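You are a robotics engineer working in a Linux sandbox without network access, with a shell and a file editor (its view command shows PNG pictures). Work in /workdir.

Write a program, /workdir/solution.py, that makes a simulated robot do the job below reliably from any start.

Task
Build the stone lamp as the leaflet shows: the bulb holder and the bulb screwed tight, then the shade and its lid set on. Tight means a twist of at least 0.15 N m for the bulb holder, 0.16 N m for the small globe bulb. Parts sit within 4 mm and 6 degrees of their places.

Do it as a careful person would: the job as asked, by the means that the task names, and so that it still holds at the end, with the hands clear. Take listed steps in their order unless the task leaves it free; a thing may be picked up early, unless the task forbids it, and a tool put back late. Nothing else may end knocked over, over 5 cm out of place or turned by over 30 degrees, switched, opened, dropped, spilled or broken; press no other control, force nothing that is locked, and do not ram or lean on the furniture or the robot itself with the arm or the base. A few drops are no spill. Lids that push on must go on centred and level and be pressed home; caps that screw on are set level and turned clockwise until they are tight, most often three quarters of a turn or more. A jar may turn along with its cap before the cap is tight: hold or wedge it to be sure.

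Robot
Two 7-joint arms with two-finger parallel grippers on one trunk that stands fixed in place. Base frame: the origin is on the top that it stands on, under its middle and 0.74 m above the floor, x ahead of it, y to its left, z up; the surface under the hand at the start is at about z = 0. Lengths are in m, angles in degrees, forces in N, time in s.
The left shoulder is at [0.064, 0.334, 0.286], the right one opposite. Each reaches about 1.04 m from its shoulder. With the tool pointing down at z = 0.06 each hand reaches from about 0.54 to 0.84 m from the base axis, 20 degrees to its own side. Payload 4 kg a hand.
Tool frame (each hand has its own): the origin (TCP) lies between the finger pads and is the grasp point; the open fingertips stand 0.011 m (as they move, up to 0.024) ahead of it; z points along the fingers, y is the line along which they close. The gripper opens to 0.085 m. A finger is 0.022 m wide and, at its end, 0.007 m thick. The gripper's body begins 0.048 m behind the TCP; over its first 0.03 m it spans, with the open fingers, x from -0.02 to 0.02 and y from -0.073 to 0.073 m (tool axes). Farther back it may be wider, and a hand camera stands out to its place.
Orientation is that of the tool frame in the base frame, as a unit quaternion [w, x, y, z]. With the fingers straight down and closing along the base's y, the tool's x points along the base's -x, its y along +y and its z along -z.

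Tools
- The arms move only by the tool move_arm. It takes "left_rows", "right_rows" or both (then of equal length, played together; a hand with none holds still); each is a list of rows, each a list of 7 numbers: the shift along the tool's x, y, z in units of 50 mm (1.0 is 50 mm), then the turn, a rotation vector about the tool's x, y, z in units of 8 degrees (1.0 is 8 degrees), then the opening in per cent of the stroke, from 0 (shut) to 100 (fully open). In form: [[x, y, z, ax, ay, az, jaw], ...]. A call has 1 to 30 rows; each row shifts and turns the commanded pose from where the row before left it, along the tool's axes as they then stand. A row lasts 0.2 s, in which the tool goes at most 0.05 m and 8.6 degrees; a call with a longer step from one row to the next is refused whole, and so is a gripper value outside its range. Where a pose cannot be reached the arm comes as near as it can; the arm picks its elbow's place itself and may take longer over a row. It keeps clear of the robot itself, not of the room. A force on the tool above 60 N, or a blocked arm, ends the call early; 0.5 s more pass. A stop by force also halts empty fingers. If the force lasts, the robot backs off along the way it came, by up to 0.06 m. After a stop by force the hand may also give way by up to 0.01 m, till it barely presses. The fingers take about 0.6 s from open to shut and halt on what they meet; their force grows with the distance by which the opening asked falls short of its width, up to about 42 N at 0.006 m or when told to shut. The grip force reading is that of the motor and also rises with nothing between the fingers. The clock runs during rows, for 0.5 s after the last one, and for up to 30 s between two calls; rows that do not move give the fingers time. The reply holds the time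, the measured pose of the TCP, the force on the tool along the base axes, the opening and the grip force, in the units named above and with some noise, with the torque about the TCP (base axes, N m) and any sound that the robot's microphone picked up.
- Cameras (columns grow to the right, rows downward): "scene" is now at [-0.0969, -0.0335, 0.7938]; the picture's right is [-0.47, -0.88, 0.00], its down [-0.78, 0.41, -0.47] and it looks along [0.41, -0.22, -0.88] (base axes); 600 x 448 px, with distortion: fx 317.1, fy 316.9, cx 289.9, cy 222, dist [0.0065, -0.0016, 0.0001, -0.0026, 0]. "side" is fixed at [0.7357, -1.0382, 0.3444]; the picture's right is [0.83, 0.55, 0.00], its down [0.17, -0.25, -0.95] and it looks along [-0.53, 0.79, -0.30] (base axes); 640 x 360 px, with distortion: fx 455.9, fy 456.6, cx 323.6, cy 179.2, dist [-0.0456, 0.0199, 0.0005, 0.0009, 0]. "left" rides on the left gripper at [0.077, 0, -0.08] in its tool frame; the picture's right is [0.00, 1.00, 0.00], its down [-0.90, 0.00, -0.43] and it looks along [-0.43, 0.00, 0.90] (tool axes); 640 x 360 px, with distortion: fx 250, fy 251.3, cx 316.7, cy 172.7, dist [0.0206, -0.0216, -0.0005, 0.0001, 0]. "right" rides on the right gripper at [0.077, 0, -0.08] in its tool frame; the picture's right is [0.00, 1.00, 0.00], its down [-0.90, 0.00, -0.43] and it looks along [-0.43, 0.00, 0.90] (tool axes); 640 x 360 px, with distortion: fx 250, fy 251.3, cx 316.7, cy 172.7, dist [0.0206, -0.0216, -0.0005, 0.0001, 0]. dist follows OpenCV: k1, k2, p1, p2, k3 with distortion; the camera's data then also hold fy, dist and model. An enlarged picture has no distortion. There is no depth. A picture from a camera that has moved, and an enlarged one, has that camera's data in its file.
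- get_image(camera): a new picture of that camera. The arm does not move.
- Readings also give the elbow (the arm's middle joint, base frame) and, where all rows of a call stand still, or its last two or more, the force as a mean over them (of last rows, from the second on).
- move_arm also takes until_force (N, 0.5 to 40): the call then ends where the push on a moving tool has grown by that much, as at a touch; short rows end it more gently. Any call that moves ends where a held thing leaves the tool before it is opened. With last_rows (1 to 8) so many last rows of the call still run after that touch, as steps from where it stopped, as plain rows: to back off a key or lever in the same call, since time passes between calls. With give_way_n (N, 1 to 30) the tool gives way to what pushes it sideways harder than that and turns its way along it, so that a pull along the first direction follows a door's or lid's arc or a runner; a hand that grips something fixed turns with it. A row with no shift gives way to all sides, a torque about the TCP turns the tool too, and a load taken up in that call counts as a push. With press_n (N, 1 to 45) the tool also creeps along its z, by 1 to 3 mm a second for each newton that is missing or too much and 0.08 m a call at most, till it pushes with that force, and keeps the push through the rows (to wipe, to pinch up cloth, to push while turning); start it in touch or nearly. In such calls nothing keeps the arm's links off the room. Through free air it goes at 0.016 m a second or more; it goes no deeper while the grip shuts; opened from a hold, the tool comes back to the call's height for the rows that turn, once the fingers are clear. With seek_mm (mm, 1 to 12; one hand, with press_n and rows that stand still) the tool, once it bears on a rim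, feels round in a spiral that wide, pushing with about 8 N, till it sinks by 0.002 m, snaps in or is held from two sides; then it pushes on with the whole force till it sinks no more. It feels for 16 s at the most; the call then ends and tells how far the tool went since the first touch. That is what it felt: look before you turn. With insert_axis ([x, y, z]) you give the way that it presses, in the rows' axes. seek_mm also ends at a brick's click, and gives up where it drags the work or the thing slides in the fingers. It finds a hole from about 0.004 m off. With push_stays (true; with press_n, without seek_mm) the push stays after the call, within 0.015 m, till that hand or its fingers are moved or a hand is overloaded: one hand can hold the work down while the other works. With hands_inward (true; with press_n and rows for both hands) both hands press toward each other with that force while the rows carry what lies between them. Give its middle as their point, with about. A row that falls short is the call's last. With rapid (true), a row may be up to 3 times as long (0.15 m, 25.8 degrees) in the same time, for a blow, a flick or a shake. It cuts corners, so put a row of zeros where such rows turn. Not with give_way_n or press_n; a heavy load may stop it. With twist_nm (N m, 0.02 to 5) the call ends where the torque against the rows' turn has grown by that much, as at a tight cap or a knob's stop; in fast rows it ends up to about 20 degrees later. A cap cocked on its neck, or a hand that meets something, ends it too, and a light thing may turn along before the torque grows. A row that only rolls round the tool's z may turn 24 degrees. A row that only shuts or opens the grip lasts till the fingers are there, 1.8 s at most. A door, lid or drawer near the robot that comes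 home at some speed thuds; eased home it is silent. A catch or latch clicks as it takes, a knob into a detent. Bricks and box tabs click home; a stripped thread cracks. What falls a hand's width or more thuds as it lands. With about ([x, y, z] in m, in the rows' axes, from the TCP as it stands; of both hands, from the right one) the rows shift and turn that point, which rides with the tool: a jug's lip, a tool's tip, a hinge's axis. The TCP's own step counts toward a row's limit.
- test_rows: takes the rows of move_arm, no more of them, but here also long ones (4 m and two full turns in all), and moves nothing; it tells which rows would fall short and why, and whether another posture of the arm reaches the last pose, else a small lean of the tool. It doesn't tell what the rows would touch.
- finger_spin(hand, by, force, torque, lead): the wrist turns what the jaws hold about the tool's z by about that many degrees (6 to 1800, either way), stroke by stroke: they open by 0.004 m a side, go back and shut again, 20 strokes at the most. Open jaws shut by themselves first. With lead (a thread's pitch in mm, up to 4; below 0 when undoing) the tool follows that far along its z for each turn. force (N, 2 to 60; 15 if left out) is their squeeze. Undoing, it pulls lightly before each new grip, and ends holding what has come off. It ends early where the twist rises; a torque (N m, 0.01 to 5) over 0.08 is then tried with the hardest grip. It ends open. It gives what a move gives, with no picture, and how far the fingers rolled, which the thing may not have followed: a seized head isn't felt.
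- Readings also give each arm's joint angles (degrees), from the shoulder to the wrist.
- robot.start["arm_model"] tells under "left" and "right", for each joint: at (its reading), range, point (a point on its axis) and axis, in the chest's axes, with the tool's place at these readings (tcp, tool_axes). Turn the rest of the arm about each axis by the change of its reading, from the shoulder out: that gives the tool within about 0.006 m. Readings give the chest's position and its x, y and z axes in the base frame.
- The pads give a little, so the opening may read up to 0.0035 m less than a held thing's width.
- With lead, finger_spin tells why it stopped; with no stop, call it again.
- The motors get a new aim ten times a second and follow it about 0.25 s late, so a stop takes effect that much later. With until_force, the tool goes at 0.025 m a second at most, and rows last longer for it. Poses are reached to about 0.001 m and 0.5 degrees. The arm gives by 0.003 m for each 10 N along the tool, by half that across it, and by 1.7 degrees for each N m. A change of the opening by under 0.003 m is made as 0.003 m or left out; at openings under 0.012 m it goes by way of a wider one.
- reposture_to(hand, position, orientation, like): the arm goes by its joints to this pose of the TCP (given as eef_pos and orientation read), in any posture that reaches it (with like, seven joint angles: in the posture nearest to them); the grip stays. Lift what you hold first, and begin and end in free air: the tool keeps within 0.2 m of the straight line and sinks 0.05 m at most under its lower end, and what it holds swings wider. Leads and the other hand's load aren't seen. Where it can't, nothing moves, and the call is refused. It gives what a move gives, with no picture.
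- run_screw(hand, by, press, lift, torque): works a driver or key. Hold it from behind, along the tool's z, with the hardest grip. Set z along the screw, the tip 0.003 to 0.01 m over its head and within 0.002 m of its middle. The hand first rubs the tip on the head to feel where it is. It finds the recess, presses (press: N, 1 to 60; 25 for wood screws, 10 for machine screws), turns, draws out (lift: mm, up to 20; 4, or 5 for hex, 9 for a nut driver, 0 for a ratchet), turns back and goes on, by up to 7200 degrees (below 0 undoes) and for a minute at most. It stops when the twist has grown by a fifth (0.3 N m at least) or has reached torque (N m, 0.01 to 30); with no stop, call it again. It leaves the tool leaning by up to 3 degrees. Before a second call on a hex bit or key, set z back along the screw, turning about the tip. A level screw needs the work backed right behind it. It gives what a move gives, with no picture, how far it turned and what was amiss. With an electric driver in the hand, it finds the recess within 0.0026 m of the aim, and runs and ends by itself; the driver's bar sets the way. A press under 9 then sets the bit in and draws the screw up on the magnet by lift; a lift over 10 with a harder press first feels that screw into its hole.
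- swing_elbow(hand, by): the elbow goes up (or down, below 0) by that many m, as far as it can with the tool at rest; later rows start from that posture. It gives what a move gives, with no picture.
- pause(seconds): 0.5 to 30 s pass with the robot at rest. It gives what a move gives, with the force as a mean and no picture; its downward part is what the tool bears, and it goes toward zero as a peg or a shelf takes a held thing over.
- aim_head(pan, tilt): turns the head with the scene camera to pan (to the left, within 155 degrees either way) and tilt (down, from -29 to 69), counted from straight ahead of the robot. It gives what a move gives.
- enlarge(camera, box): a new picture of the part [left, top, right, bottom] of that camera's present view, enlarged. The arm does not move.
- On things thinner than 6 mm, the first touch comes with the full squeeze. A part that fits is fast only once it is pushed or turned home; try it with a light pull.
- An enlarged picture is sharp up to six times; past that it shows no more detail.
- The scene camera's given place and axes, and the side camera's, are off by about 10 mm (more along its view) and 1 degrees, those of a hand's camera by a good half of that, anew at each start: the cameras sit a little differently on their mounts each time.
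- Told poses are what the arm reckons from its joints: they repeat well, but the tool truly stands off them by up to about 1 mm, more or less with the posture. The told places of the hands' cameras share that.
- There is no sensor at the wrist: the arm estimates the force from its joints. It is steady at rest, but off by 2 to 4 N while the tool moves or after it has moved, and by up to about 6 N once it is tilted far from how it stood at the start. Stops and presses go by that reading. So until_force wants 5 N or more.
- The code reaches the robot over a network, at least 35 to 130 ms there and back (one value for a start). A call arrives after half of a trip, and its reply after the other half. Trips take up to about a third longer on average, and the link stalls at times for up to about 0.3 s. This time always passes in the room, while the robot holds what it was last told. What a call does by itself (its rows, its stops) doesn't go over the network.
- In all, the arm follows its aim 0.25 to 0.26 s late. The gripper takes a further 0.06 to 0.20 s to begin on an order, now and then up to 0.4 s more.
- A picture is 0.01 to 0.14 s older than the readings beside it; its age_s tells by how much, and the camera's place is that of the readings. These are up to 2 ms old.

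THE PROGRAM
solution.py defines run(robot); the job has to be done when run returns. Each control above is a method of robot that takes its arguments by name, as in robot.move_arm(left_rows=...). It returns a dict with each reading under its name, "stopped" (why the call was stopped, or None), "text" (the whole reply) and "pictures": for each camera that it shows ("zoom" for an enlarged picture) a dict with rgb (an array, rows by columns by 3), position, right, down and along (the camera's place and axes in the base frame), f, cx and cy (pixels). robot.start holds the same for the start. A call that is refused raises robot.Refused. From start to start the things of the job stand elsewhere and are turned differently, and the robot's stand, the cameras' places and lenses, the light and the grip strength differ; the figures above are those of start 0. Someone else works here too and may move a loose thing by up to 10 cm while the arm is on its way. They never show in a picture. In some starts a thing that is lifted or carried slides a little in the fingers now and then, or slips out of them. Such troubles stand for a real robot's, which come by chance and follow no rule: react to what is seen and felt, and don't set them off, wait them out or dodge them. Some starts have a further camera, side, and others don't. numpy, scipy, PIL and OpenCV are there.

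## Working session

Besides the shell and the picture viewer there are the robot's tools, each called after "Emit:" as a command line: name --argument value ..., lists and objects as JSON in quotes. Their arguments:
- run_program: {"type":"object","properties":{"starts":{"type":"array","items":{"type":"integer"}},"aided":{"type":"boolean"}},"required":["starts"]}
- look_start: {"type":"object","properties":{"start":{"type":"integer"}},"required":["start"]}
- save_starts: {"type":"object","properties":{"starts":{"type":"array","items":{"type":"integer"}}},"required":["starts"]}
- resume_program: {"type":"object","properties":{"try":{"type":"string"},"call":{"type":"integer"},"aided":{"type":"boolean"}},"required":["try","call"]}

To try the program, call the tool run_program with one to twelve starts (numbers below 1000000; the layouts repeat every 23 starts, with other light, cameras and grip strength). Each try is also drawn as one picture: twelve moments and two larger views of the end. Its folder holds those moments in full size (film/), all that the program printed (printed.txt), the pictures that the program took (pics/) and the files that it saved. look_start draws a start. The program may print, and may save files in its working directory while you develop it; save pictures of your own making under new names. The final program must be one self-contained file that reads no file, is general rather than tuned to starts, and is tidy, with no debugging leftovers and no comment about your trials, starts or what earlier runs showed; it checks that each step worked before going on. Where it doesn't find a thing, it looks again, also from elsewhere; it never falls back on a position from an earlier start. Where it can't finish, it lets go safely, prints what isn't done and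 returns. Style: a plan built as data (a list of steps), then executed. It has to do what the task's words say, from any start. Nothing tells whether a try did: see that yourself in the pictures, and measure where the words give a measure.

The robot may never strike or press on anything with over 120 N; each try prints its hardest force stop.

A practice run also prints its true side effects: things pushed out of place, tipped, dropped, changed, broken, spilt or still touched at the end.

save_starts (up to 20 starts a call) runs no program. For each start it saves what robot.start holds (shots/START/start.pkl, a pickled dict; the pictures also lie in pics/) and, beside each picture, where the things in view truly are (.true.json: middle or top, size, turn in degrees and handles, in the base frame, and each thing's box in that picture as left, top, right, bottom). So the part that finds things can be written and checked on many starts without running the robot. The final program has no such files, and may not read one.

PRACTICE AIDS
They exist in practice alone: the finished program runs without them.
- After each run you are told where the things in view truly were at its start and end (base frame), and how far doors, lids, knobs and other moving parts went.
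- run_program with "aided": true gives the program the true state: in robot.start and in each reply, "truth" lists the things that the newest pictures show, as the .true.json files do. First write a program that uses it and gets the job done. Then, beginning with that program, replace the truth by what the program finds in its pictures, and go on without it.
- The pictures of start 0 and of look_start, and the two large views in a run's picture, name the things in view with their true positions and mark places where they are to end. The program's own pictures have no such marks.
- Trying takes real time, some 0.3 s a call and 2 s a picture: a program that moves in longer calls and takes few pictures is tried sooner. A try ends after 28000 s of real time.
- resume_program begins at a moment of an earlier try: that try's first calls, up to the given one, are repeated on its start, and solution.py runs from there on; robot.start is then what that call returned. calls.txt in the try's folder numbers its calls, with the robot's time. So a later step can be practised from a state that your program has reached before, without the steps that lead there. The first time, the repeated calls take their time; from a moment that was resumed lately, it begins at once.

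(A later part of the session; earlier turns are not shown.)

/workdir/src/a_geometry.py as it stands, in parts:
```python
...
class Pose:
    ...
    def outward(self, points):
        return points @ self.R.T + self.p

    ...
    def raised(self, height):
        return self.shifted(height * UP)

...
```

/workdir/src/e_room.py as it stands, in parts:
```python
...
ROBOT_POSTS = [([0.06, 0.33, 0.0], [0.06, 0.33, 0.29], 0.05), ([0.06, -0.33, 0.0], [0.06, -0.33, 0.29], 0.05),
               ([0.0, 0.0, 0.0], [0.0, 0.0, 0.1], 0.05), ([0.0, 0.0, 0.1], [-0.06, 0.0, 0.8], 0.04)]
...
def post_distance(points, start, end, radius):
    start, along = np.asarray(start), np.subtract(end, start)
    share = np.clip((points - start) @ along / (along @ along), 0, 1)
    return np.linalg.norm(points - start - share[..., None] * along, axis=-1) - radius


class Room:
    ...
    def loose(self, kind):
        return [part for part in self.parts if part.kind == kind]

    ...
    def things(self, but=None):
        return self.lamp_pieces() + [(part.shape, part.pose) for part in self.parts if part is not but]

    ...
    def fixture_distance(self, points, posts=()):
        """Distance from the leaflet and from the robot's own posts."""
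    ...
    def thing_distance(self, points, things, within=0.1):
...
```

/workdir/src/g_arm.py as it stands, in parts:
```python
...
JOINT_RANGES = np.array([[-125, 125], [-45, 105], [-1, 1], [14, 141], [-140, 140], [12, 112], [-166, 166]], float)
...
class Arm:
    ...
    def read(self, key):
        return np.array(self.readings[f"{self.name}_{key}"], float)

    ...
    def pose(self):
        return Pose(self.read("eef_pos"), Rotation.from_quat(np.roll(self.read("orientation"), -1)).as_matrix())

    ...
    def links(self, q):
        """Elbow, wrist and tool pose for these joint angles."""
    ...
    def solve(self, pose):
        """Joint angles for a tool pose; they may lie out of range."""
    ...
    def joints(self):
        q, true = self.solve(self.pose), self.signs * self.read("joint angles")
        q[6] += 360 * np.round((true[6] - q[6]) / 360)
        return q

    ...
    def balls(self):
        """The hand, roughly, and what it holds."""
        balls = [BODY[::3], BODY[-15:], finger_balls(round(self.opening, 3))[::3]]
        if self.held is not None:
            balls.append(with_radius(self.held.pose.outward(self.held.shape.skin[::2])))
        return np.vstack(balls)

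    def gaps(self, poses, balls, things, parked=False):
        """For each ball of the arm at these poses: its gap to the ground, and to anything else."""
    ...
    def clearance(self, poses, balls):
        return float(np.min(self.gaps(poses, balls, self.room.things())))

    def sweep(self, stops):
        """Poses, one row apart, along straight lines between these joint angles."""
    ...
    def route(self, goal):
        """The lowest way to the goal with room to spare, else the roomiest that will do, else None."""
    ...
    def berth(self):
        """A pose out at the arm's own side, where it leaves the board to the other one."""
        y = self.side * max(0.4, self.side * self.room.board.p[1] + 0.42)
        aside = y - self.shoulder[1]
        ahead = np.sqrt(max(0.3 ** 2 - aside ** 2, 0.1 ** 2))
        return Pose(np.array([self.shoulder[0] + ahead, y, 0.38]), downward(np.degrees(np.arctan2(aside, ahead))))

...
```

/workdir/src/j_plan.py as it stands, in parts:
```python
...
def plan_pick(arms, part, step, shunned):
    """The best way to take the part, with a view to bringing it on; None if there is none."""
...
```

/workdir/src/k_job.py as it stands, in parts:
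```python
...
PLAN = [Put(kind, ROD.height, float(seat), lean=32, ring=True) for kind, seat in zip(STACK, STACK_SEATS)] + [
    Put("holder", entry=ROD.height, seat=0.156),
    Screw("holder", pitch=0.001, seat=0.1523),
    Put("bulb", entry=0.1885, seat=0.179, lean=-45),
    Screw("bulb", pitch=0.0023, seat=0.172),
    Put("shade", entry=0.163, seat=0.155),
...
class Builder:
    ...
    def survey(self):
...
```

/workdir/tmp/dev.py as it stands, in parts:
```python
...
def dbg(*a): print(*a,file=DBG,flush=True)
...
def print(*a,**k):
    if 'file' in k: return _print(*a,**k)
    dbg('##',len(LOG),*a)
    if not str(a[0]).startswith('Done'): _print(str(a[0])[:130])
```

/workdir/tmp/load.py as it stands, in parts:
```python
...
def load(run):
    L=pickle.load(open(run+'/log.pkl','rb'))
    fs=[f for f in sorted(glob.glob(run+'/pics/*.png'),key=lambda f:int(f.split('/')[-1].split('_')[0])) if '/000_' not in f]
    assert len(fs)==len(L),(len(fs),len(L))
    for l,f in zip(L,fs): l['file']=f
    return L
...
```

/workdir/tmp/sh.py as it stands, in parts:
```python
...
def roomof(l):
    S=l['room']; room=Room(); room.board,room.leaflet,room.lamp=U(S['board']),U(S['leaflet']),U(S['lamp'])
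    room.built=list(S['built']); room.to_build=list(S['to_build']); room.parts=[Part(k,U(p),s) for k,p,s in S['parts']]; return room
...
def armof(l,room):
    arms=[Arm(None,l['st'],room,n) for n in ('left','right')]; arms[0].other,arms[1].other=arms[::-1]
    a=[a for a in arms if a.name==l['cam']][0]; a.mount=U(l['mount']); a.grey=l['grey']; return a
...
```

Emit:
run_program --starts '[3,6,7,8,16,17]' --aided true

```text
start 3: the program ran to its end; ended at 1265 s after 727 calls; force stops 0; side effects: none; picture: runs/032_start3/film.png
truly, at the start (base frame, m): green stone disc middle [0.325, 0.291, 0.019], turned -180.0 degrees; brass spacer middle [0.396, -0.234, 0.017], turned -140.0 degrees; red stone disc middle [0.167, 0.424, 0.014], turned -164.0 degrees; brass spacer middle [0.379, -0.338, 0.005], turned -26.0 degrees; blue stone disc middle [0.263, 0.391, 0.019], turned 131.0 degrees; brass spacer middle [0.226, -0.197, 0.017], turned -67.0 degrees; yellow stone disc middle [0.359, 0.362, 0.019], turned -90.0 degrees; brass spacer middle [0.418, 0.02, 0.011], turned -35.0 degrees; purple stone disc middle [0.392, 0.243, 0.019], turned -100.0 degrees; brass spacer middle [0.251, -0.017, 0.017], turned 34.0 degrees; white stone disc middle [0.202, 0.322, 0.019], turned -82.0 degrees; amber lamp shade middle [0.317, -0.261, 0.051], turned -142.0 degrees; brass shade lid middle [0.219, -0.332, 0.02], turned 84.0 degrees; bulb holder middle [0.371, 0.122, 0.03], turned 103.0 degrees; small globe bulb middle [0.229, -0.061, 0.025], turned 132.0 degrees; lamp leaflet middle [0.527, 0.27, 0.133], turned -90.0 degrees
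truly, at the end (base frame, m): green stone disc middle [0.246, 0.085, 0.047], turned -92.0 degrees; brass spacer middle [0.246, 0.084, 0.124], turned -152.0 degrees; red stone disc middle [0.246, 0.085, 0.069], turned 162.0 degrees; brass spacer middle [0.245, 0.084, 0.102], turned 40.0 degrees; blue stone disc middle [0.246, 0.084, 0.091], turned 120.0 degrees; brass spacer middle [0.246, 0.085, 0.08], turned -106.0 degrees; yellow stone disc middle [0.246, 0.084, 0.113], turned -116.0 degrees; brass spacer middle [0.246, 0.084, 0.058], turned 105.0 degrees; purple stone disc middle [0.246, 0.085, 0.135], turned 56.0 degrees; brass spacer middle [0.246, 0.084, 0.146], turned 39.0 degrees; white stone disc middle [0.246, 0.084, 0.157], turned -110.0 degrees; amber lamp shade middle [0.245, 0.084, 0.205], turned -97.0 degrees; brass shade lid middle [0.246, 0.085, 0.256], turned 90.0 degrees; bulb holder middle [0.246, 0.084, 0.181], turned -52.0 degrees; small globe bulb middle [0.246, 0.084, 0.213], turned 79.0 degrees; lamp leaflet middle [0.527, 0.27, 0.133], turned -90.0 degrees
Trying again to put the red stone on: there is no clear way for the right hand.
Trying again to put the red stone on: there is no clear way for the right hand.
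Trying again to put the red stone on: the red stone slipped out of the left hand.
Trying again to put the purple stone on: there is no clear way for the right hand.
Trying again to put the bulb on: the bulb does not sit in the fingers as it was taken.
Trying again to put the bulb on: it is not on the lamp.
Trying again to put the lid on: there is no clear way for the left hand.
cpu 85 t 1264.8 pics 177 calls 550 built 15

start 6: the program ran to its end; ended at 1692 s after 1223 calls; force stops 0; side effects: none; picture: runs/032_start6/film.png
truly, at the start (base frame, m): green stone disc middle [0.336, 0.351, 0.019], turned -173.0 degrees; brass spacer middle [0.267, -0.22, 0.017], turned 154.0 degrees; red stone disc middle [0.219, 0.266, 0.019], turned -48.0 degrees; brass spacer middle [0.407, -0.059, 0.017], turned 109.0 degrees; blue stone disc middle [0.178, 0.163, 0.019], turned 34.0 degrees; brass spacer middle [0.388, -0.294, 0.017], turned -114.0 degrees; yellow stone disc middle [0.241, 0.37, 0.015], turned 25.0 degrees; brass spacer middle [0.238, -0.06, 0.017], turned 69.0 degrees; purple stone disc middle [0.386, 0.048, 0.019], turned -78.0 degrees; brass spacer middle [0.42, -0.101, 0.011], turned 90.0 degrees; white stone disc middle [0.152, 0.364, 0.016], turned -25.0 degrees; amber lamp shade middle [0.376, -0.389, 0.045], turned -80.0 degrees; brass shade lid middle [0.396, -0.196, 0.026], turned -57.0 degrees; bulb holder middle [0.186, -0.15, 0.03], turned 151.0 degrees; small globe bulb middle [0.285, -0.351, 0.025], turned -114.0 degrees; lamp leaflet middle [0.524, 0.205, 0.133], turned -90.0 degrees
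truly, at the end (base frame, m): green stone disc middle [0.246, 0.034, 0.047], turned -160.0 degrees; brass spacer middle [0.245, 0.034, 0.102], turned 151.0 degrees; red stone disc middle [0.246, 0.034, 0.069], turned -54.0 degrees; brass spacer middle [0.246, 0.034, 0.08], turned 76.0 degrees; blue stone disc middle [0.246, 0.034, 0.091], turned -14.0 degrees; brass spacer middle [0.246, 0.035, 0.058], turned -56.0 degrees; yellow stone disc middle [0.246, 0.034, 0.113], turned 81.0 degrees; purple stone disc middle [0.246, 0.034, 0.135], turned -74.0 degrees; brass spacer middle [0.246, 0.034, 0.124], turned 125.0 degrees; white stone disc middle [0.246, 0.034, 0.157], turned -2.0 degrees; amber lamp shade middle [0.247, 0.034, 0.205], turned -94.0 degrees; brass shade lid middle [0.247, 0.034, 0.256], turned -13.0 degrees; bulb holder middle [0.246, 0.034, 0.181], turned 38.0 degrees; small globe bulb middle [0.246, 0.034, 0.213], turned -5.0 degrees; lamp leaflet middle [0.524, 0.205, 0.133], turned -90.0 degrees
truly, parts that move: iron heat dial turns from 0 (shut) to 270 (open) degrees: 0 at the start, 0 to 0 on the way, 0 at the end
Trying again to put the spacer on: the spacer slipped out of the right hand.
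Trying again to put the white stone on: there is no clear way for the right hand.
Trying again to put the shade on: the shade is not where it was seen.
Trying again to put the shade on: the shade is not where it was seen.
Trying again to put the shade on: the shade is not where it was seen.
Trying again to put the shade on: the shade is not where it was seen.
Trying again to put the shade on: the shade does not sit in the fingers as it was taken.
cpu 201 t 1692.2 pics 524 calls 699 built 15

start 7: the program ran to its end; ended at 604 s after 420 calls; force stops 0; side effects: none; picture: runs/032_start7/film.png
truly, at the start (base frame, m): green stone disc middle [0.145, 0.079, 0.017], turned -8.0 degrees; brass spacer middle [0.281, -0.407, 0.017], turned -17.0 degrees; red stone disc middle [0.369, 0.092, 0.019], turned -100.0 degrees; brass spacer middle [0.313, -0.367, 0.017], turned 106.0 degrees; blue stone disc middle [0.285, 0.13, 0.013], turned -36.0 degrees; brass spacer middle [0.386, -0.494, 0.017], turned -56.0 degrees; yellow stone disc middle [0.371, -0.176, 0.019], turned 169.0 degrees; brass spacer middle [0.294, -0.328, 0.017], turned 179.0 degrees; purple stone disc middle [0.176, -0.329, 0.019], turned -77.0 degrees; brass spacer middle [0.228, -0.376, 0.017], turned 108.0 degrees; white stone disc middle [0.198, -0.077, 0.019], turned -155.0 degrees; amber lamp shade middle [0.378, -0.64, 0.039], turned -153.0 degrees; brass shade lid middle [0.292, -0.478, 0.026], turned -90.0 degrees; bulb holder middle [0.205, -0.451, 0.03], turned 22.0 degrees; small globe bulb middle [0.375, -0.37, 0.025], turned -103.0 degrees; lamp leaflet middle [0.527, -0.03, 0.133], turned -90.0 degrees
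truly, at the end (base frame, m): green stone disc middle [0.244, -0.215, 0.048], turned 37.0 degrees; brass spacer middle [0.244, -0.215, 0.103], turned 11.0 degrees; red stone disc middle [0.245, -0.215, 0.07], turned 81.0 degrees; brass spacer middle [0.313, -0.367, 0.017], turned 106.0 degrees; blue stone disc middle [0.244, -0.214, 0.092], turned 125.0 degrees; brass spacer middle [0.245, -0.215, 0.059], turned -101.0 degrees; yellow stone disc middle [0.245, -0.215, 0.114], turned 154.0 degrees; brass spacer middle [0.244, -0.215, 0.125], turned 179.0 degrees; purple stone disc middle [0.18, -0.33, 0.019], turned -84.0 degrees; brass spacer middle [0.245, -0.215, 0.081], turned 154.0 degrees; white stone disc middle [0.198, -0.077, 0.019], turned -155.0 degrees; amber lamp shade middle [0.378, -0.64, 0.039], turned -153.0 degrees; brass shade lid middle [0.292, -0.478, 0.026], turned -90.0 degrees; bulb holder middle [0.205, -0.451, 0.03], turned 22.0 degrees; small globe bulb middle [0.375, -0.37, 0.025], turned -103.0 degrees; lamp base middle [0.244, -0.215, 0.092], turned -91.0 degrees
Trying again to put the spacer on: there is no clear way for the left hand.
Trying again to put the spacer on: there is no clear way for the left hand.
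Trying again to put the spacer on: there is no clear way for the left hand.
Trying again to put the spacer on: there is no clear way for the left hand.
Trying again to put the spacer on: there is no clear way for the left hand.
Trying again to put the spacer on: there is no clear way for the left hand.
Trying again to put the spacer on: there is no clear way for the left hand.
Trying again to put the purple stone on: there is no clear way for the left hand.
While setting it down: there is no clear way for the left hand.
Trying again to put the purple stone on: there is no clear way for the left hand.
While setting it down: there is no clear way for the left hand.
Trying again to put the purple stone on: there is no clear way for the left hand.
While setting it down: there is no clear way for the left hand.
Trying again to put the purple stone on: there is no clear way for the left hand.
While setting it down: there is no clear way for the left hand.
Trying again to put the purple stone on: there is no clear way for the left hand.
While setting it down: there is no clear way for the left hand.
Trying again to put the purple stone on: there is no clear way for the left hand.
Trying again to put the purple stone on: there is no clear way for the left hand.
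Stopped: it did not work in several attempts. Not done: put the purple stone on; put the spacer on; put the white stone on; put th
The left hand stays where it is: there is no clear way for the left hand.
cpu 93 t 603.6 pics 147 calls 273 built 8

start 8: the program ran to its end; ended at 1250 s after 713 calls; force stops 0; side effects: none; picture: runs/032_start8/film.png
truly, at the start (base frame, m): green stone disc middle [0.364, -0.192, 0.019], turned 59.0 degrees; brass spacer middle [0.329, -0.545, 0.017], turned 26.0 degrees; red stone disc middle [0.28, 0.133, 0.013], turned -123.0 degrees; brass spacer middle [0.287, -0.545, 0.017], turned -151.0 degrees; blue stone disc middle [0.183, -0.008, 0.019], turned 105.0 degrees; brass spacer middle [0.22, -0.36, 0.017], turned -100.0 degrees; yellow stone disc middle [0.358, 0.129, 0.013], turned 175.0 degrees; brass spacer middle [0.249, -0.638, 0.005], turned 134.0 degrees; purple stone disc middle [0.229, -0.106, 0.019], turned -73.0 degrees; brass spacer middle [0.325, -0.373, 0.017], turned -128.0 degrees; white stone disc middle [0.085, -0.014, 0.007], turned 40.0 degrees; amber lamp shade middle [0.394, -0.652, 0.039], turned 84.0 degrees; brass shade lid middle [0.337, -0.478, 0.026], turned 179.0 degrees; bulb holder middle [0.199, -0.48, 0.03], turned -173.0 degrees; small globe bulb middle [0.398, -0.415, 0.026], turned -56.0 degrees; lamp leaflet middle [0.529, -0.03, 0.133], turned -90.0 degrees
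truly, at the end (base frame, m): green stone disc middle [0.246, -0.216, 0.047], turned 26.0 degrees; brass spacer middle [0.245, -0.216, 0.124], turned 138.0 degrees; red stone disc middle [0.246, -0.216, 0.069], turned 161.0 degrees; brass spacer middle [0.246, -0.216, 0.146], turned -100.0 degrees; blue stone disc middle [0.245, -0.216, 0.091], turned 98.0 degrees; brass spacer middle [0.246, -0.215, 0.08], turned -74.0 degrees; yellow stone disc middle [0.245, -0.216, 0.113], turned -28.0 degrees; brass spacer middle [0.246, -0.216, 0.058], turned -140.0 degrees; purple stone disc middle [0.245, -0.216, 0.135], turned -126.0 degrees; brass spacer middle [0.245, -0.216, 0.102], turned -135.0 degrees; white stone disc middle [0.245, -0.215, 0.157], turned 60.0 degrees; amber lamp shade middle [0.246, -0.216, 0.205], turned 173.0 degrees; brass shade lid middle [0.246, -0.215, 0.256], turned -105.0 degrees; bulb holder middle [0.246, -0.216, 0.181], turned 137.0 degrees; small globe bulb middle [0.246, -0.216, 0.213], turned 40.0 degrees
cpu 72 t 1250.2 pics 153 calls 560 built 15

start 16: the program ran to its end; ended at 1208 s after 657 calls; force stops 0; side effects: none; picture: runs/032_start16/film.png
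truly, at the start (base frame, m): green stone disc middle [0.155, 0.01, 0.019], turned -81.0 degrees; brass spacer middle [0.282, -0.419, 0.017], turned 5.0 degrees; red stone disc middle [0.172, 0.095, 0.019], turned -135.0 degrees; brass spacer middle [0.322, -0.407, 0.017], turned 49.0 degrees; blue stone disc middle [0.181, -0.095, 0.019], turned -84.0 degrees; brass spacer middle [0.371, -0.305, 0.017], turned -116.0 degrees; yellow stone disc middle [0.375, 0.054, 0.019], turned 152.0 degrees; brass spacer middle [0.418, -0.383, 0.011], turned -89.0 degrees; purple stone disc middle [0.274, 0.108, 0.019], turned 5.0 degrees; brass spacer middle [0.284, -0.548, 0.017], turned 40.0 degrees; white stone disc middle [0.267, 0.019, 0.019], turned 179.0 degrees; amber lamp shade middle [0.369, -0.481, 0.051], turned 101.0 degrees; brass shade lid middle [0.221, -0.652, 0.014], turned 145.0 degrees; bulb holder middle [0.189, -0.391, 0.03], turned 19.0 degrees; small globe bulb middle [0.269, -0.346, 0.026], turned 19.0 degrees; lamp leaflet middle [0.532, -0.011, 0.133], turned -90.0 degrees
truly, at the end (base frame, m): green stone disc middle [0.247, -0.214, 0.047], turned -83.0 degrees; brass spacer middle [0.247, -0.215, 0.146], turned 0.0 degrees; red stone disc middle [0.247, -0.215, 0.069], turned 159.0 degrees; brass spacer middle [0.247, -0.215, 0.102], turned 28.0 degrees; blue stone disc middle [0.247, -0.215, 0.091], turned -121.0 degrees; brass spacer middle [0.246, -0.215, 0.058], turned -119.0 degrees; yellow stone disc middle [0.247, -0.214, 0.113], turned 22.0 degrees; brass spacer middle [0.247, -0.215, 0.124], turned -28.0 degrees; purple stone disc middle [0.247, -0.215, 0.135], turned -45.0 degrees; brass spacer middle [0.247, -0.215, 0.08],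 turned 110.0 degrees; white stone disc middle [0.247, -0.215, 0.157], turned 108.0 degrees; amber lamp shade middle [0.246, -0.215, 0.205], turned 161.0 degrees; brass shade lid middle [0.247, -0.215, 0.256], turned -124.0 degrees; bulb holder middle [0.247, -0.215, 0.181], turned -108.0 degrees; small globe bulb middle [0.247, -0.215, 0.213], turned 34.0 degrees
Trying again to put the spacer on: there is no clear way for the left hand.
cpu 87 t 1208.1 pics 167 calls 490 built 15

start 17: the program ran to its end; ended at 1008 s after 578 calls; force stops 0; side effects: none; picture: runs/032_start17/film.png
truly, at the start (base frame, m): green stone disc middle [0.322, 0.213, 0.019], turned -58.0 degrees; brass spacer middle [0.406, 0.023, 0.017], turned 142.0 degrees; red stone disc middle [0.256, 0.416, 0.016], turned -57.0 degrees; brass spacer middle [0.42, -0.252, 0.01], turned 86.0 degrees; blue stone disc middle [0.21, 0.207, 0.019], turned 10.0 degrees; brass spacer middle [0.422, -0.054, 0.005], turned -31.0 degrees; yellow stone disc middle [0.341, 0.402, 0.019], turned -155.0 degrees; brass spacer middle [0.278, -0.173, 0.017], turned -140.0 degrees; purple stone disc middle [0.361, 0.116, 0.019], turned 14.0 degrees; brass spacer middle [0.285, -0.011, 0.017], turned 94.0 degrees; white stone disc middle [0.218, 0.334, 0.019], turned -12.0 degrees; amber lamp shade middle [0.401, -0.134, 0.051], turned -76.0 degrees; brass shade lid middle [0.368, -0.347, 0.014], turned -110.0 degrees; bulb holder middle [0.184, -0.152, 0.03], turned -163.0 degrees; small globe bulb middle [0.218, -0.064, 0.026], turned -176.0 degrees; lamp leaflet middle [0.531, 0.27, 0.133], turned -91.0 degrees
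truly, at the end (base frame, m): green stone disc middle [0.245, 0.084, 0.048], turned 48.0 degrees; brass spacer middle [0.23, 0.101, 0.059], turned -112.0 degrees; red stone disc middle [0.245, 0.084, 0.07], turned 38.0 degrees; brass spacer middle [0.245, 0.084, 0.081], turned 131.0 degrees; blue stone disc middle [0.245, 0.084, 0.092], turned -6.0 degrees; brass spacer middle [0.422, -0.054, 0.005], turned -31.0 degrees; yellow stone disc middle [0.245, 0.084, 0.114], turned -146.0 degrees; brass spacer middle [0.245, 0.084, 0.059], turned -88.0 degrees; purple stone disc middle [0.361, 0.116, 0.019], turned 14.0 degrees; brass spacer middle [0.245, 0.084, 0.103], turned 110.0 degrees; white stone disc middle [0.218, 0.334, 0.019], turned -12.0 degrees; amber lamp shade middle [0.401, -0.134, 0.051], turned -76.0 degrees; brass shade lid middle [0.368, -0.347, 0.014], turned -110.0 degrees; bulb holder middle [0.184, -0.152, 0.03], turned -163.0 degrees; small globe bulb middle [0.218, -0.061, 0.026], turned 146.0 degrees; lamp leaflet middle [0.531, 0.27, 0.133], turned -91.0 degrees
truly, parts that move: iron heat dial turns from 0 (shut) to 270 (open) degrees: 0 at the start, 0 to 0 on the way, 0 at the end
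Trying again to put the spacer on: it is askew.
Trying again to put the red stone on: the left arm finds no other posture: it found no way there; nothing moved.
While setting it down: the left arm finds no other posture: it found no way there; nothing moved.
Trying again to put the spacer on: there is no clear way for the right hand.
Trying again to put the spacer on: the fingers met something on the way to the spacer.
Trying again to put the yellow stone on: there is no clear way for the right hand.
Trying again to put the spacer on: no hand can get at the spacer.
Trying again to put the spacer on: there is no clear way for the right hand.
Trying again to put the spacer on: there is no clear way for the right hand.
Trying again to put the spacer on: there is no clear way for the right hand.
Trying again to put the spacer on: there is no clear way for the right hand.
Trying again to put the spacer on: there is no clear way for the right hand.
Trying again to put the spacer on: there is no clear way for the right hand.
Stopped: it did not work in several attempts. Not done: put the spacer on; put the purple stone on; put the spacer on; put the whi
cpu 116 t 1008.5 pics 219 calls 359 built 7
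```

```bash
cd /workdir; cat > tmp/why.sh <<'E'
#!/bin/bash
# why.sh run [before] : context of each trouble
grep -B${2:-4} -E "Trying|NOT CAUGHT|Stopped|thud|crack" runs/$1/dbg.txt | sed -e 's/stopped in row/row/; s/the force on the tool changed by as mu[a-z]*/F/; s/the force on the tool changed by as m/F/; s/Trying again to //' | cut -c1-${3:-190}
E
chmod +x tmp/why.sh; tmp/why.sh 032_start3 5; for s in 3 6 8 16; do grep -E "^ 0\.|^ -0\.|finger_spin" runs/032_start$s/dbg.txt | sed 's/the twist at the wrist rose to the torque asked for//; s/\[.hand.*lead.\]//' | cut -c1-130; done
```

```text
   grip pic 70 open 22.1 moved [0.5, -0.1, -0.1] lean 41.6 err [-0.4, 0.1, 0.9] tilt 1/1
   lamp pic 71 moved [0.2, -0.6] score 0.52 err [-0.1, -0.2]
   release z 50.9 F [2.5 1.2 2.1]
   inspect pic 72 seated ['m0.66 off0.8 dz-0.4 tilt1.5']
## 73 Done: put the spacer on.
## 73 put the red stone on: there is no clear way for the right hand.
## 74 put the red stone on: there is no clear way for the right hand.
2 red stone left pic 76 at [167.7, 423.6, 13.8] tilt 18 score 0.58 lean 32.0 slant 31 cost 1.06 slack 7 err [0.7, -0.4, -0.2] tilt 18/18
   ! left move_arm [] 226.1 row 8 (left hand): the held thing left the tool; the comman thud [214.1, 409.4, 268.4] 
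## 77 put the red stone on: the red stone slipped out of the left hand.
--
   lamp pic 109 moved [2.0, 0.3] score 0.5 err [1.2, 1.1]
   release z 109.0 F [1.4 0.5 1.7]
   inspect pic 110 seated ['m0.33 off1.2 dz-0.2 tilt4.3']
## 111 Done: put the spacer on.
8 purple stone right pic 112 at [391.5, 243.3, 18.5] tilt 0 score 0.56 lean 32.0 slant 32 cost 0.63 slack 41 err [-0.5, 0.3, -0.5] tilt 0/0
## 113 put the purple stone on: there is no clear way for the right hand.
--
 0.39   lamp pic 136 moved [-1.3, -0.1] score 0.36 err [0.2, 0.3]
   inspect pic 137 seated ['m0.27 off0.6 dz-0.4 tilt1.7']
## 138 Done: screw the holder tight.
12 bulb right pic 141 at [229.0, -62.3, 26.2] tilt 74 score 0.33 lean -60.0 slant 20 cost 0.55 slack 9 err [-0.0, -1.3, 1.2] tilt 74/75
   lamp pic 142 moved [-0.9, 0.0] score 0.32 err [-0.8, 0.3]
## 144 put the bulb on: the bulb does not sit in the fingers as it was taken.
   ! right move_arm ['until_force'] 960.3 row 13 (right hand): F  [353.8, 9.1, 43.1] 
   release z 5.5 F [-0.9  0.4  1.3]
   inspect pic 148 not on the lamp ['m-0.01 off6.9 dz5.8 tilt6.9', 'm-0.01 off5.8 dz4.8 tilt5.5', 'm-0.02 off3.5 dz2.1 tilt10.9']
## 151 put the bulb on: it is not on the lamp.
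--
   lamp pic 163 moved [-1.7, 0.2] score 0.6 err [-0.5, 0.9]
   ! right move_arm ['until_force'] 1195.8 row 22 (right hand): F  [246.0, 85.4, 230.5] 
   release z 156.1 F [-0.9  0.2 -1.4]
   inspect pic 164 seated ['m0.37 off1.3 dz-1.1 tilt1.1']
## 165 Done: put the shade on.
## 165 put the lid on: there is no clear way for the left hand.
   ! left finger_spin  826.0   [245.1, 85.1, 200.0] 37.0
 0.03 -0.01 0.14 0.21 0.28 0.18   ! left move_arm [] 877.3 stopped in row 2 (left hand): the held thing left the tool; the comman 
 0.34 0.46   ! left move_arm [] 898.3 stopped in row 2 (left hand): the held thing left the tool; the comman  [245.4, 85.7, 198.2]
 0.39   lamp pic 136 moved [-1.3, -0.1] score 0.36 err [0.2, 0.3]
   ! left finger_spin  1112.2   [244.8, 84.8, 241.7] 340.0
 0.03 -0.02 0.30 0.43 0.42   lamp pic 158 moved [1.0, -1.1] score 0.67 err [1.2, 0.7]
   ! left finger_spin  895.9   [244.9, 34.1, 199.3] 63.0
 0.11 0.08 0.29 0.14 0.35 0.38 0.44 0.47 0.44 0.43 0.37 0.39 0.43 0.47 0.43   ! left move_arm [] 1045.0 stopped in row 2 (left han
 0.47   lamp pic 160 moved [-0.9, 0.9] score 0.35 err [-0.7, -0.4]
   ! left finger_spin  1212.1   [245.4, 33.7, 239.4] 371.0
 0.01 0.04 0.47 0.61   lamp pic 176 moved [0.2, -0.4] score 0.53 err [0.8, -0.5]
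   ! left finger_spin  793.2   [245.2, -218.5, 201.0] 180.0
 0.05 0.01 0.18 0.34   ! left move_arm [] 827.3 stopped in row 3 (left hand): the held thing left the tool; the comman  [244.1, -2
 0.26   ! left move_arm [] 837.5 stopped in row 2 (left hand): the held thing left the tool; the comman  [244.9, -218.0, 197.8] 
 0.36 0.40   ! left move_arm [] 858.9 stopped in row 1 (left hand): the held thing left the tool; the comman  [246.2, -218.4, 198.
 0.34 0.39 0.36   ! left move_arm [] 891.5 stopped in row 1 (left hand): the held thing left the tool; the comman  [246.9, -218.4,
 0.39 0.30 0.30   ! left move_arm [] 924.9 stopped in row 3 (left hand): the held thing left the tool; the comman  [244.3, -218.2,
 0.35 0.40 0.51   lamp pic 132 moved [0.9, -0.3] score 0.41 err [1.3, 0.8]
   ! left finger_spin  1115.7   [245.2, -215.4, 240.5] 322.0
 0.07 0.07 0.46 0.44   lamp pic 141 moved [0.0, -1.7] score 0.65 err [0.1, 0.5]
   ! left finger_spin  810.6   [246.6, -214.5, 200.9] 58.0
 0.03 0.04 0.23 0.31 0.28 0.28 0.54 0.64   lamp pic 129 moved [-0.6, 0.2] score 0.39 err [1.0, -0.1]
   ! left finger_spin  1073.1   [245.8, -214.4, 243.0] 348.0
 0.04 0.04 0.46 0.47   lamp pic 151 moved [0.1, -1.1] score 0.62 err [1.4, 0.5]
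```

```bash
cd /workdir && tmp/why.sh 032_start6 3 170 | head -40; echo ======; tmp/why.sh 032_start7 2 170 | head -24; echo =====; tmp/why.sh 032_start17 4 170 | head -48; cat tmp/t19.py
```

```text
   inspect pic 92 seated ['m0.50 off0.2 dz-0.0 tilt0.6']
## 93 Done: put the blue stone on.
5 spacer right pic 96 at [419.9, -100.3, 11.1] tilt 87 score 0.35 lean 75.0 slant 23 cost 1.54 slack 20 err [-0.1, 0.7, 0.1] tilt 87/90
   ! right move_arm [] 375.3 row 9 (right hand): the held thing left the tool; the comma thud [357.5, -110.8, 218.1] 
## 97 put the spacer on: the spacer slipped out of the right hand.
--
   inspect pic 132 seated ['m0.31 off0.3 dz-0.1 tilt0.7']
## 133 Done: put the spacer on.
10 white stone right pic 144 at [151.7, 364.7, 15.1] tilt 35 score 0.45 lean 75.0 slant 43 cost 1.38 slack 40 err [-0.3, 0.7, 0.1] tilt 35/31
## 145 put the white stone on: there is no clear way for the right hand.
--
 0.01 0.04 0.47 0.61   lamp pic 176 moved [0.2, -0.4] score 0.53 err [0.8, -0.5]
   inspect pic 178 seated ['m0.52 off0.9 dz0.8 tilt4.9', 'm0.57 off0.3 dz0.2 tilt0.8']
## 179 Done: screw the bulb tight.
## 255 put the shade on: the shade is not where it was seen.
## 327 put the shade on: the shade is not where it was seen.
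## 398 put the shade on: the shade is not where it was seen.
## 468 put the shade on: the shade is not where it was seen.
13 shade right pic 492 at [373.3, -388.3, 44.2] tilt 12 score 0.21 lean 0.0 slant 12 cost 0.12 slack 15 err [-2.7, 1.7, -0.8] tilt 12/14
## 494 put the shade on: the shade does not sit in the fingers as it was taken.
======
   inspect pic 82 seated ['m0.57 off0.8 dz-0.5 tilt1.4']
## 83 Done: put the red stone on.
## 83 put the spacer on: there is no clear way for the left hand.
## 85 put the spacer on: there is no clear way for the left hand.
## 86 put the spacer on: there is no clear way for the left hand.
## 87 put the spacer on: there is no clear way for the left hand.
## 88 put the spacer on: there is no clear way for the left hand.
## 89 put the spacer on: there is no clear way for the left hand.
--
   inspect pic 106 seated ['m0.41 off1.6 dz-1.0 tilt0.1']
## 107 Done: put the blue stone on.
## 107 put the spacer on: there is no clear way for the left hand.
--
## 125 Done: put the spacer on.
8 purple stone left pic 126 at [175.3, -329.5, 18.5] tilt 0 score 0.6 lean 32.0 slant 32 cost 1.0 slack 42 err [-0.7, -0.5, -0.5] tilt 0/0
## 127 put the purple stone on: there is no clear way for the left hand.
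--
   release z 89.2 F [-0.3 -0.6 -0.9]
8 purple stone left pic 130 at [176.4, -329.5, 18.5] tilt 0 score 0.62 lean 32.0 slant 32 cost 1.03 slack 42 err [-0.6, -0.5, -0.5] tilt 0/0
## 131 put the purple stone on: there is no clear way for the left hand.
## 131 While setting it down: there is no clear way for the left hand.
   release z 87.4 F [ 1.2 -0.7  0.9]
   ! left move_arm [] 528.0 None thud [180.4, -327.3, 125.8] 
8 purple stone left pic 134 at [176.6, -329.6, 18.5] tilt 0 score 0.62 lean 32.0 slant 32 cost 1.03 slack 42 err [-0.4, -0.6, -0.5] tilt 0/0
=====
   lamp pic 106 moved [-0.5, 0.2] score 0.16 err [-2.3, 6.7]
   ! right move_arm ['until_force'] 338.3 row 7 (right hand): F  [241.5, 85.9, 196.4] 
   release z 43.3 F [ 0.   0.6 -2. ]
   inspect pic 108 askew ['m0.48 off3.9 dz2.1 tilt5.6', 'm0.02 off0.3 dz0.0 tilt10.4']
## 124 put the spacer on: it is askew.
--
   release z 61.6 F [2.5 1.6 1.5]
   inspect pic 132 seated ['m0.04 off2.7 dz1.5 tilt6.3', 'm0.15 off0.9 dz0.6 tilt15.2']
## 133 Done: put the spacer on.
2 red stone left pic 134 at [255.4, 416.3, 15.0] tilt 21 score 0.45 lean 32.0 slant 22 cost 0.65 slack 11 err [-0.6, 0.3, -1.0] tilt 21/23
## 135 put the red stone on: the left arm finds no other posture: it found no way there; nothing moved.
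## 135 While setting it down: the left arm finds no other posture: it found no way there; nothing moved.
   release z 365.2 F [ 2.3  1.3 -1.2]
   ! left move_arm [] 524.8 None thud [342.1, 170.1, 400.1] 
--
   ! right move_arm ['until_force'] 558.1 row 11 (right hand): F  [249.0, 76.5, 174.0] 
   release z 52.9 F [-1.7  4.1  0.2]
   inspect pic 144 seated ['m0.05 off0.2 dz-0.1 tilt0.8', 'm0.57 off3.0 dz1.9 tilt0.5']
## 145 Done: put the red stone on.
## 145 put the spacer on: there is no clear way for the right hand.
3 spacer right pic 153 at [414.5, -253.9, 9.3] tilt 33 score 0.5 lean 32.0 slant 1 cost 0.7 slack 12 err [-5.5, -1.9, -0.7] tilt 33/37
   ! right move_arm ['until_force'] 629.0 row 8 (right hand): F  [418.7, -254.1, 35.0] 
## 154 put the spacer on: the fingers met something on the way to the spacer.
--
   ! left move_arm ['press_n', 'seek_mm', 'insert_axis'] 922.5 row 10 (left hand): it sank and bears again, or is held fro  [245.2, 84.2, 123.9] 
   release z 91.8 F [-1.1  1.1 -2. ]
   inspect pic 201 seated ['m0.36 off0.7 dz-0.4 tilt0.6']
## 202 Done: put the spacer on.
## 202 put the yellow stone on: there is no clear way for the right hand.
--
   ! right move_arm ['until_force'] 968.3 row 16 (right hand): F  [247.1, 74.1, 157.2] 
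   release z 113.6 F [ 0.8  4.4 -2.6]
   inspect pic 210 seated ['m0.01 off0.1 dz-0.1 tilt3.0', 'm0.52 off1.9 dz1.4 tilt1.2']
## 211 Done: put the yellow stone on.
## 211 put the spacer on: no hand can get at the spacer.
## 213 put the spacer on: there is no clear way for the right hand.
## 214 put the spacer on: there is no clear way for the right hand.
## 215 put the spacer on: there is no clear way for the right hand.
## 216 put the spacer on: there is no clear way for the right hand.
## 217 put the spacer on: there is no clear way for the right hand.
## 218 put the spacer on: there is no clear way for the right hand.
## 219 Stopped: it did not work in several attempts. Not done: put the spacer on; put the purple stone on; put the spacer on; put the white stone on; put the holder on; s
exec(open('tmp/sh.py').read().split("if __name__")[0])
for run,i,k in (('021_start0',84,4),('021_start0',97,6)):
    L=load('runs/'+run); l=L[i]; room=roomof(l); arm=armof(l,room); print(l['by'],arm.name,arm.pose.p,arm.other.pose.p)
    step=PLAN[k]; part=room.loose(step.kind)[0]; pick=plan_pick([arm,arm.other],part,step,[]); print(pick.arm.name,pick.hover.p,pick.arm.solve(pick.hover).round(),pick.arm.joints().round())
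    a=pick.arm; goal=pick.hover; balls,start=a.balls(),a.pose
    print('ends',a.clearance([start],balls),a.clearance([goal],balls))
    for height in (0.0, 0.15, 0.21, 0.27, 0.33, 0.39, 0.45):
        tops=[a.solve(end.raised(max(0,height-end.p[2]))) for end in (start,goal)]; here=a.joints()
        tops=[np.clip(q,JOINT_RANGES[:,0]-4,JOINT_RANGES[:,1]+4) for q in tops]
        path=a.sweep([here,*tops,a.solve(goal)])
        c=[a.clearance([p],balls) for p in path]; j=int(np.argmin(c)); g,r=a.gaps([path[j]],balls,room.things())
        print(height,np.round(np.array(c)*1e3).astype(int).tolist(),path[j].p.round(3),r.argmin()-len(balls))
```

```bash
cd /workdir && cat > tmp/t23.py <<'E'
exec(open('tmp/sh.py').read().split("if __name__")[0])
np.set_printoptions(suppress=True,linewidth=200)
def why(a,goal):
    room=a.room; balls,start=a.balls(),a.pose
    print('  ',a.name,'from',start.p.round(3),a.joints().round(),'true',(a.signs*a.read('joint angles')).round(),'to',goal.p.round(3),a.solve(goal).round(),'ends',round(a.clearance([start],balls),3),round(a.clearance([goal],balls),3),'route',a.route(goal) is not None)
    for height in (0.15,0.33,0.45):
        tops=[a.solve(end.raised(max(0,height-end.p[2]))) for end in (start,goal)]; here=a.joints()
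        tops=[np.clip(q,JOINT_RANGES[:,0]-4,JOINT_RANGES[:,1]+4) for q in tops]
        path=a.sweep([here,*tops,a.solve(goal)])
        c=[a.clearance([p],balls) for p in path]; j=int(np.argmin(c)); g,r=a.gaps([path[j]],balls,room.things())
        el,wr,_=a.links(a.solve(path[j])); pts=np.vstack([path[j].outward(balls[:,:3]),np.linspace(el,wr,6)]); k=r.argmin(); P=pts[k][None]
        posts=[*ROBOT_POSTS,*a.other.posts()]; d=[post_distance(P,*p)[0] for p in posts]
        print('     ',height,f'{j}/{len(path)}',round(min(c),3),'ball',k-len(balls),P[0].round(2),'post',np.argmin(d),round(min(d),3),'thing',room.thing_distance(P,room.things()).round(3),'fix',room.fixture_distance(P).round(3))
for run,i,k in (('032_start3',73,2),('032_start3',113,8),('032_start3',165,14),('032_start7',83,3),('032_start7',127,8),('032_start17',145,3),('032_start17',213,7),('032_start6',145,10)):
    L=load('runs/'+run); l=L[i]; room=roomof(l); arm=armof(l,room); step=PLAN[k]; print(run,i,l['by'],arm.name,'other at',arm.other.pose.p.round(2))
    if k in(8,10):
        l0=L[i-1]; r0=roomof(l0); a0=armof(l0,r0); pk=plan_pick([a0],r0.loose(step.kind)[0],step,[]); print('  berth'); why(arm,arm.berth()); continue
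    picks=[p for p in (plan_pick([arm,arm.other],part,step,[]) for part in room.loose(step.kind)) if p]
    if picks: pick=min(picks,key=lambda p:p.cost); why(pick.arm,pick.hover)
    else: print('  berth'); why(arm,arm.berth())
E
python3 tmp/t23.py 2>&1 | cut -c1-230
```

```text
032_start3 73 ['scan', 'put', 'run'] right other at [0.33 0.47 0.38]
   right from [0.19  0.054 0.246] [  83.    9.    0.  113.  -21.   48. -114.] true [  58.   11.   30.  112.  -29.   51. -107.] to [0.177 0.406 0.084] [ 77.  65.   0.  41.  11.  64. -31.] ends 0.035 0.01 route False
      0.15 10/19 -0.035 ball -626 [0.09 0.32 0.3 ] post 4 -0.032 thing [0.1] fix [-0.016]
      0.33 14/24 -0.036 ball -499 [0.09 0.33 0.45] post 4 -0.033 thing [0.1] fix [0.109]
      0.45 22/30 -0.036 ball -13 [0.09 0.33 0.38] post 4 -0.033 thing [0.1] fix [0.04]
032_start3 113 ['scan', 'put', 'run'] right other at [0.32 0.47 0.38]
  berth
   right from [ 0.33  -0.014  0.122] [  31.   24.    0.  129.   69.   27. -122.] true [ -6.  35.  52. 128. -15.  11. -41.] to [ 0.352 -0.4    0.38 ] [-13.  -2.   0.  95.   0.  87.  -0.] ends 0.049 0.049 route True
      0.15 0/18 0.049 ball -485 [ 0.33 -0.11  0.3 ] post 1 0.295 thing [0.1] fix [0.29]
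      0.33 0/23 0.049 ball -485 [ 0.33 -0.11  0.3 ] post 1 0.295 thing [0.1] fix [0.29]
      0.45 0/28 0.049 ball -485 [ 0.33 -0.11  0.3 ] post 1 0.295 thing [0.1] fix [0.29]
032_start3 165 ['scan', 'put', 'run'] left other at [ 0.35 -0.4   0.38]
  berth
   left from [0.327 0.469 0.399] [28. -2.  0. 91. -0. 90.  0.] true [35. -2. -7. 91. -0. 90.  1.] to [0.325 0.471 0.38 ] [28. -2.  0. 95.  0. 87.  0.] ends 0.049 0.049 route True
      0.15 0/4 0.049 ball -485 [0.33 0.47 0.6 ] post 0 0.381 thing [0.1] fix [0.381]
      0.33 0/4 0.049 ball -485 [0.33 0.47 0.6 ] post 0 0.381 thing [0.1] fix [0.381]
      0.45 0/6 0.049 ball -485 [0.33 0.47 0.6 ] post 0 0.381 thing [0.1] fix [0.381]
032_start7 83 ['scan', 'put', 'run'] left other at [ 0.16 -0.67  0.38]
   left from [ 0.218 -0.209  0.228] [-84.  32.   0.  81.  21.  61. 102.] true [-53.  46. -62.  79.  60.  82.  77.] to [ 0.261 -0.357  0.091] [-60.  69.   0.  37. -33.  77.  98.] ends 0.044 0.047 route False
      0.15 4/13 0.003 ball -488 [ 0.13 -0.3   0.34] post 4 0.006 thing [0.1] fix [0.041]
      0.33 6/19 -0.007 ball -488 [ 0.12 -0.29  0.45] post 4 -0.004 thing [0.1] fix [0.127]
      0.45 10/25 -0.003 ball -487 [ 0.13 -0.29  0.53] post 4 0.0 thing [0.1] fix [0.206]
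032_start7 127 ['scan', 'put', 'run'] left other at [ 0.16 -0.67  0.38]
  berth
   left from [ 0.18  -0.328  0.147] [-66.  54.   0.  58. -34.  68.  98.] true [-45.  67. -62.  57.  27.  66.  66.] to [0.352 0.4   0.38 ] [13. -2.  0. 95.  0. 87.  0.] ends 0.01 0.049 route True
      0.15 1/28 0.01 ball -628 [ 0.14 -0.33  0.28] post 4 0.013 thing [0.1] fix [0.027]
      0.33 6/33 -0.011 ball -628 [ 0.14 -0.33  0.46] post 4 -0.008 thing [0.1] fix [0.133]
      0.45 6/34 -0.02 ball -628 [ 0.13 -0.33  0.49] post 4 -0.017 thing [0.1] fix [0.166]
032_start17 145 ['scan', 'put', 'run'] right other at [0.33 0.47 0.38]
   right from [0.237 0.128 0.203] [ 77.  49.   0.  57. -14. 100. -27.] true [ 72.  50.  14.  56. -22. 102. -22.] to [ 0.317 -0.028  0.091] [  29.   40.    0.  104.   32.   58. -144.] ends 0.047 0.046 route True
      0.15 4/16 0.023 ball -115 [0.23 0.07 0.18] post 2 0.199 thing [0.023] fix [0.199]
      0.33 22/23 0.046 ball -171 [ 0.28 -0.06  0.08] post 2 0.241 thing [0.046] fix [0.191]
      0.45 27/28 0.046 ball -171 [ 0.28 -0.06  0.08] post 2 0.241 thing [0.046] fix [0.191]
032_start17 213 ['scan', 'put', 'run'] right other at [0.33 0.47 0.38]
   right from [0.236 0.124 0.266] [ 77.  47.   0.  50. -14. 109. -29.] true [ 71.  48.  16.  50. -23. 111. -23.] to [ 0.48  -0.064  0.069] [  23.   73.    0.   40.   17.  109. -158.] ends 0.049 0.027 route False
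      0.15 14/19 -0.004 ball -255 [0.54 0.04 0.2 ] post 7 0.45 thing [0.1] fix [-0.001]
      0.33 16/22 -0.04 ball -331 [0.6  0.08 0.23] post 7 0.438 thing [0.1] fix [-0.039]
      0.45 22/27 -0.036 ball -300 [0.58 0.07 0.2 ] post 7 0.444 thing [0.1] fix [-0.034]
032_start6 145 ['scan', 'put', 'run'] right other at [0.35 0.42 0.38]
  berth
   right from [ 0.377 -0.05   0.12 ] [  12.   40.    0.  108.   50.   61. -145.] true [-25.  61.  64. 107. -11.  43. -89.] to [ 0.346 -0.42   0.38 ] [-17.  -2.   0.  95.   0.  87.  -0.] ends 0.044 0.049 route True
      0.15 0/23 0.044 ball -247 [ 0.46 -0.04  0.14] post 2 0.411 thing [0.1] fix [0.047]
      0.33 0/28 0.044 ball -247 [ 0.46 -0.04  0.14] post 2 0.411 thing [0.1] fix [0.047]
      0.45 0/32 0.044 ball -247 [ 0.46 -0.04  0.14] post 2 0.411 thing [0.1] fix [0.047]
```

```bash
cd /workdir && cat > tmp/t24.py <<'E'
exec(open('tmp/sh.py').read().split("if __name__")[0])
np.set_printoptions(suppress=True,linewidth=200)
L=load('runs/032_start17')
for i in (133,134,135,136):
    l=L[i]; room=roomof(l); a=armof(l,room); print(i,l['by'],a.name,a.pose.p.round(3),a.joints().round(),(a.signs*a.read('joint angles')).round())
for r in (3,6,7,8,16,17):
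    S=pickle.load(open(f'runs/032_start{r}/survey.pkl','rb'))
    print(r,[(n,(np.array(v['mount'][0])*1e3).round(1).tolist(),Rotation.from_matrix(v['mount'][1]).as_rotvec(degrees=True).round(2).tolist()) for n,v in S['arms'].items()],S['lamp'][0].round(4))
print([(i,l['cam'][0],l['by'][0][:5]) for i,l in enumerate(L[:50])])
E
python3 tmp/t24.py; grep -n "^4[0-9][0-9] \|^3[0-9][0-9] " runs/032_start17/calls.txt | awk '$2>470 && $2<530' | tr '\n' ';' | cut -c1-900; head -12 runs/032_start17/dbg.txt | cut -c1-200
```

```text
133 ['scan', 'aim', 'fetch'] left [0.283 0.418 0.088] [  14.   29.    0.  124.    8.   48. -123.] [-129.  -37.  133.  125.   35.   57. -152.]
134 ['examine', 'aim', 'fetch'] left [0.283 0.418 0.088] [  14.   29.    0.  124.    8.   48. -123.] [-129.  -37.  133.  125.   35.   57. -152.]
135 ['scan', 'put', 'run'] left [0.342 0.17  0.42 ] [ -53.   10.    0.   83.   26.  104. -120.] [-176.  -24.   96.   85.   42.  118. -143.]
136 ['examine', 'scan', 'put'] left [0.342 0.17  0.42 ] [ -53.   10.    0.   83.   26.  104. -120.] [-176.  -24.   96.   85.   42.  118. -143.]
3 [('left', [-3.8, 3.6, 5.9], [-0.13, 0.6, 0.02]), ('right', [3.6, -1.5, -3.7], [0.44, -0.11, 0.46])] [0.2448 0.0851 0.012 ]
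6 [('left', [0.7, 2.6, 0.3], [-0.04, 0.21, -0.44]), ('right', [4.3, -2.7, -15.4], [-0.38, -0.5, -0.08])] [0.2448 0.0384 0.012 ]
7 [('left', [2.1, -3.0, -11.6], [-0.39, 0.33, -0.18]), ('right', [-2.0, -1.6, 1.1], [-0.29, -0.38, 0.57])] [ 0.2455 -0.215   0.012 ]
8 [('left', [-2.2, -0.8, 8.9], [0.42, 0.01, -0.14]), ('right', [-1.5, 0.3, 8.8], [0.14, -0.04, -0.29])] [ 0.2444 -0.2148  0.012 ]
16 [('left', [0.1, -0.6, 6.1], [0.22, 0.5, -0.2]), ('right', [5.9, 0.5, 5.9], [-0.55, -0.04, 0.58])] [ 0.2448 -0.2138  0.012 ]
17 [('left', [3.1, 0.3, 4.3], [0.06, 0.39, -0.6]), ('right', [-2.6, 0.1, -3.0], [0.33, 0.12, 0.15])] [0.2434 0.092  0.012 ]
[(0, 'l', 'find_'), (1, 'r', 'find_'), (2, 'l', 'calib'), (3, 'l', 'calib'), (4, 'l', 'calib'), (5, 'l', 'calib'), (6, 'l', 'calib'), (7, 'l', 'calib'), (8, 'l', 'calib'), (9, 'l', 'calib'), (10, 'l', 'calib'), (11, 'l', 'calib'), (12, 'l', 'calib'), (13, 'l', 'calib'), (14, 'l', 'calib'), (15, 'l', 'calib'), (16, 'l', 'calib'), (17, 'l', 'calib'), (18, 'l', 'calib'), (19, 'l', 'calib'), (20, 'l', 'calib'), (21, 'r', 'calib'), (22, 'r', 'calib'), (23, 'r', 'calib'), (24, 'r', 'calib'), (25, 'r', 'calib'), (26, 'r', 'calib'), (27, 'r', 'calib'), (28, 'r', 'calib'), (29, 'r', 'calib'), (30, 'r', 'calib'), (31, 'r', 'calib'), (32, 'r', 'calib'), (33, 'r', 'calib'), (34, 'r', 'calib'), (35, 'r', 'calib'), (36, 'r', 'calib'), (37, 'r', 'calib'), (38, 'r', 'calib'), (39, 'r', 'calib'), (40, 'l', 'surve'), (41, 'r', 'surve'), (42, 'l', 'scan'), (43, 'l', 'exami'), (44, 'l', 'exami'), (45, 'l', 'exami'), (46, 'l', 'exami'), (47, 'l', 'exami'), (48, 'l', 'exami'), (49, 'l', 'exami')]
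300:300 510.7 s move_arm;301:301 511.5 s move_arm;302:302 513.1 s move_arm;303:303 514.3 s move_arm;304:304 518.2 s move_arm;305:305 519.0 s move_arm;306:306 520.3 s move_arm;307:307 521.1 s move_arm;308:308 522.3 s move_arm;309:309 523.1 s move_arm;310:310 523.8 s move_arm;311:311 524.8 s move_arm;312:312 526.3 s move_arm;313:313 526.4 s enlarge;314:314 526.6 s enlarge;
survey 59 missing [] sha52 hol61 bul26 yel49 gre57 red57 blu54 pur59 whi52 spa41 spa46 spa42 spa41 spa80 lid57
0 green stone right pic 60 at [319.8, 209.4, 18.5] tilt 0 score 0.26 lean 32.0 slant 32 cost 0.66 slack 22 err [-2.2, -3.6, -0.5] tilt 0/0
   grip pic 61 open 58.0 moved [-5.1, 2.1, 4.7] lean 33.4 err [3.7, -2.9, -6.3] tilt 1/0
   lamp pic 62 moved [0.1, -0.4] score 0.2 err [-1.5, 6.5]
   lamp pic 63 moved [0.3, -0.3] score 0.21 err [-1.2, 6.2]
   lamp pic 65 moved [-4.7, -2.6] score 0.27 err [2.8, -2.0]
   grip pic 66 open 58.0 moved [-0.4, -0.3, -0.1] lean 35.1 err [3.0, -2.4, -6.8] tilt 2/1
   lamp pic 67 moved [0.8, -1.5] score 0.35 err [3.7, -3.5]
   release z 32.2 F [0.1 3.4 0.2]
   inspect pic 69 askew ['m0.01 off2.0 dz0.7 tilt3.2', 'm0.49 off4.1 dz2.3 tilt0.4']
## 92 Done: put the green stone on.
1 spacer right pic 99 at [402.3, 20.6, 16.5] tilt 0 score 0.34 lean 32.0 slant 32 cost 1.02 slack 17 err [-3.7, -2.4, -0.5] tilt 0/0
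```

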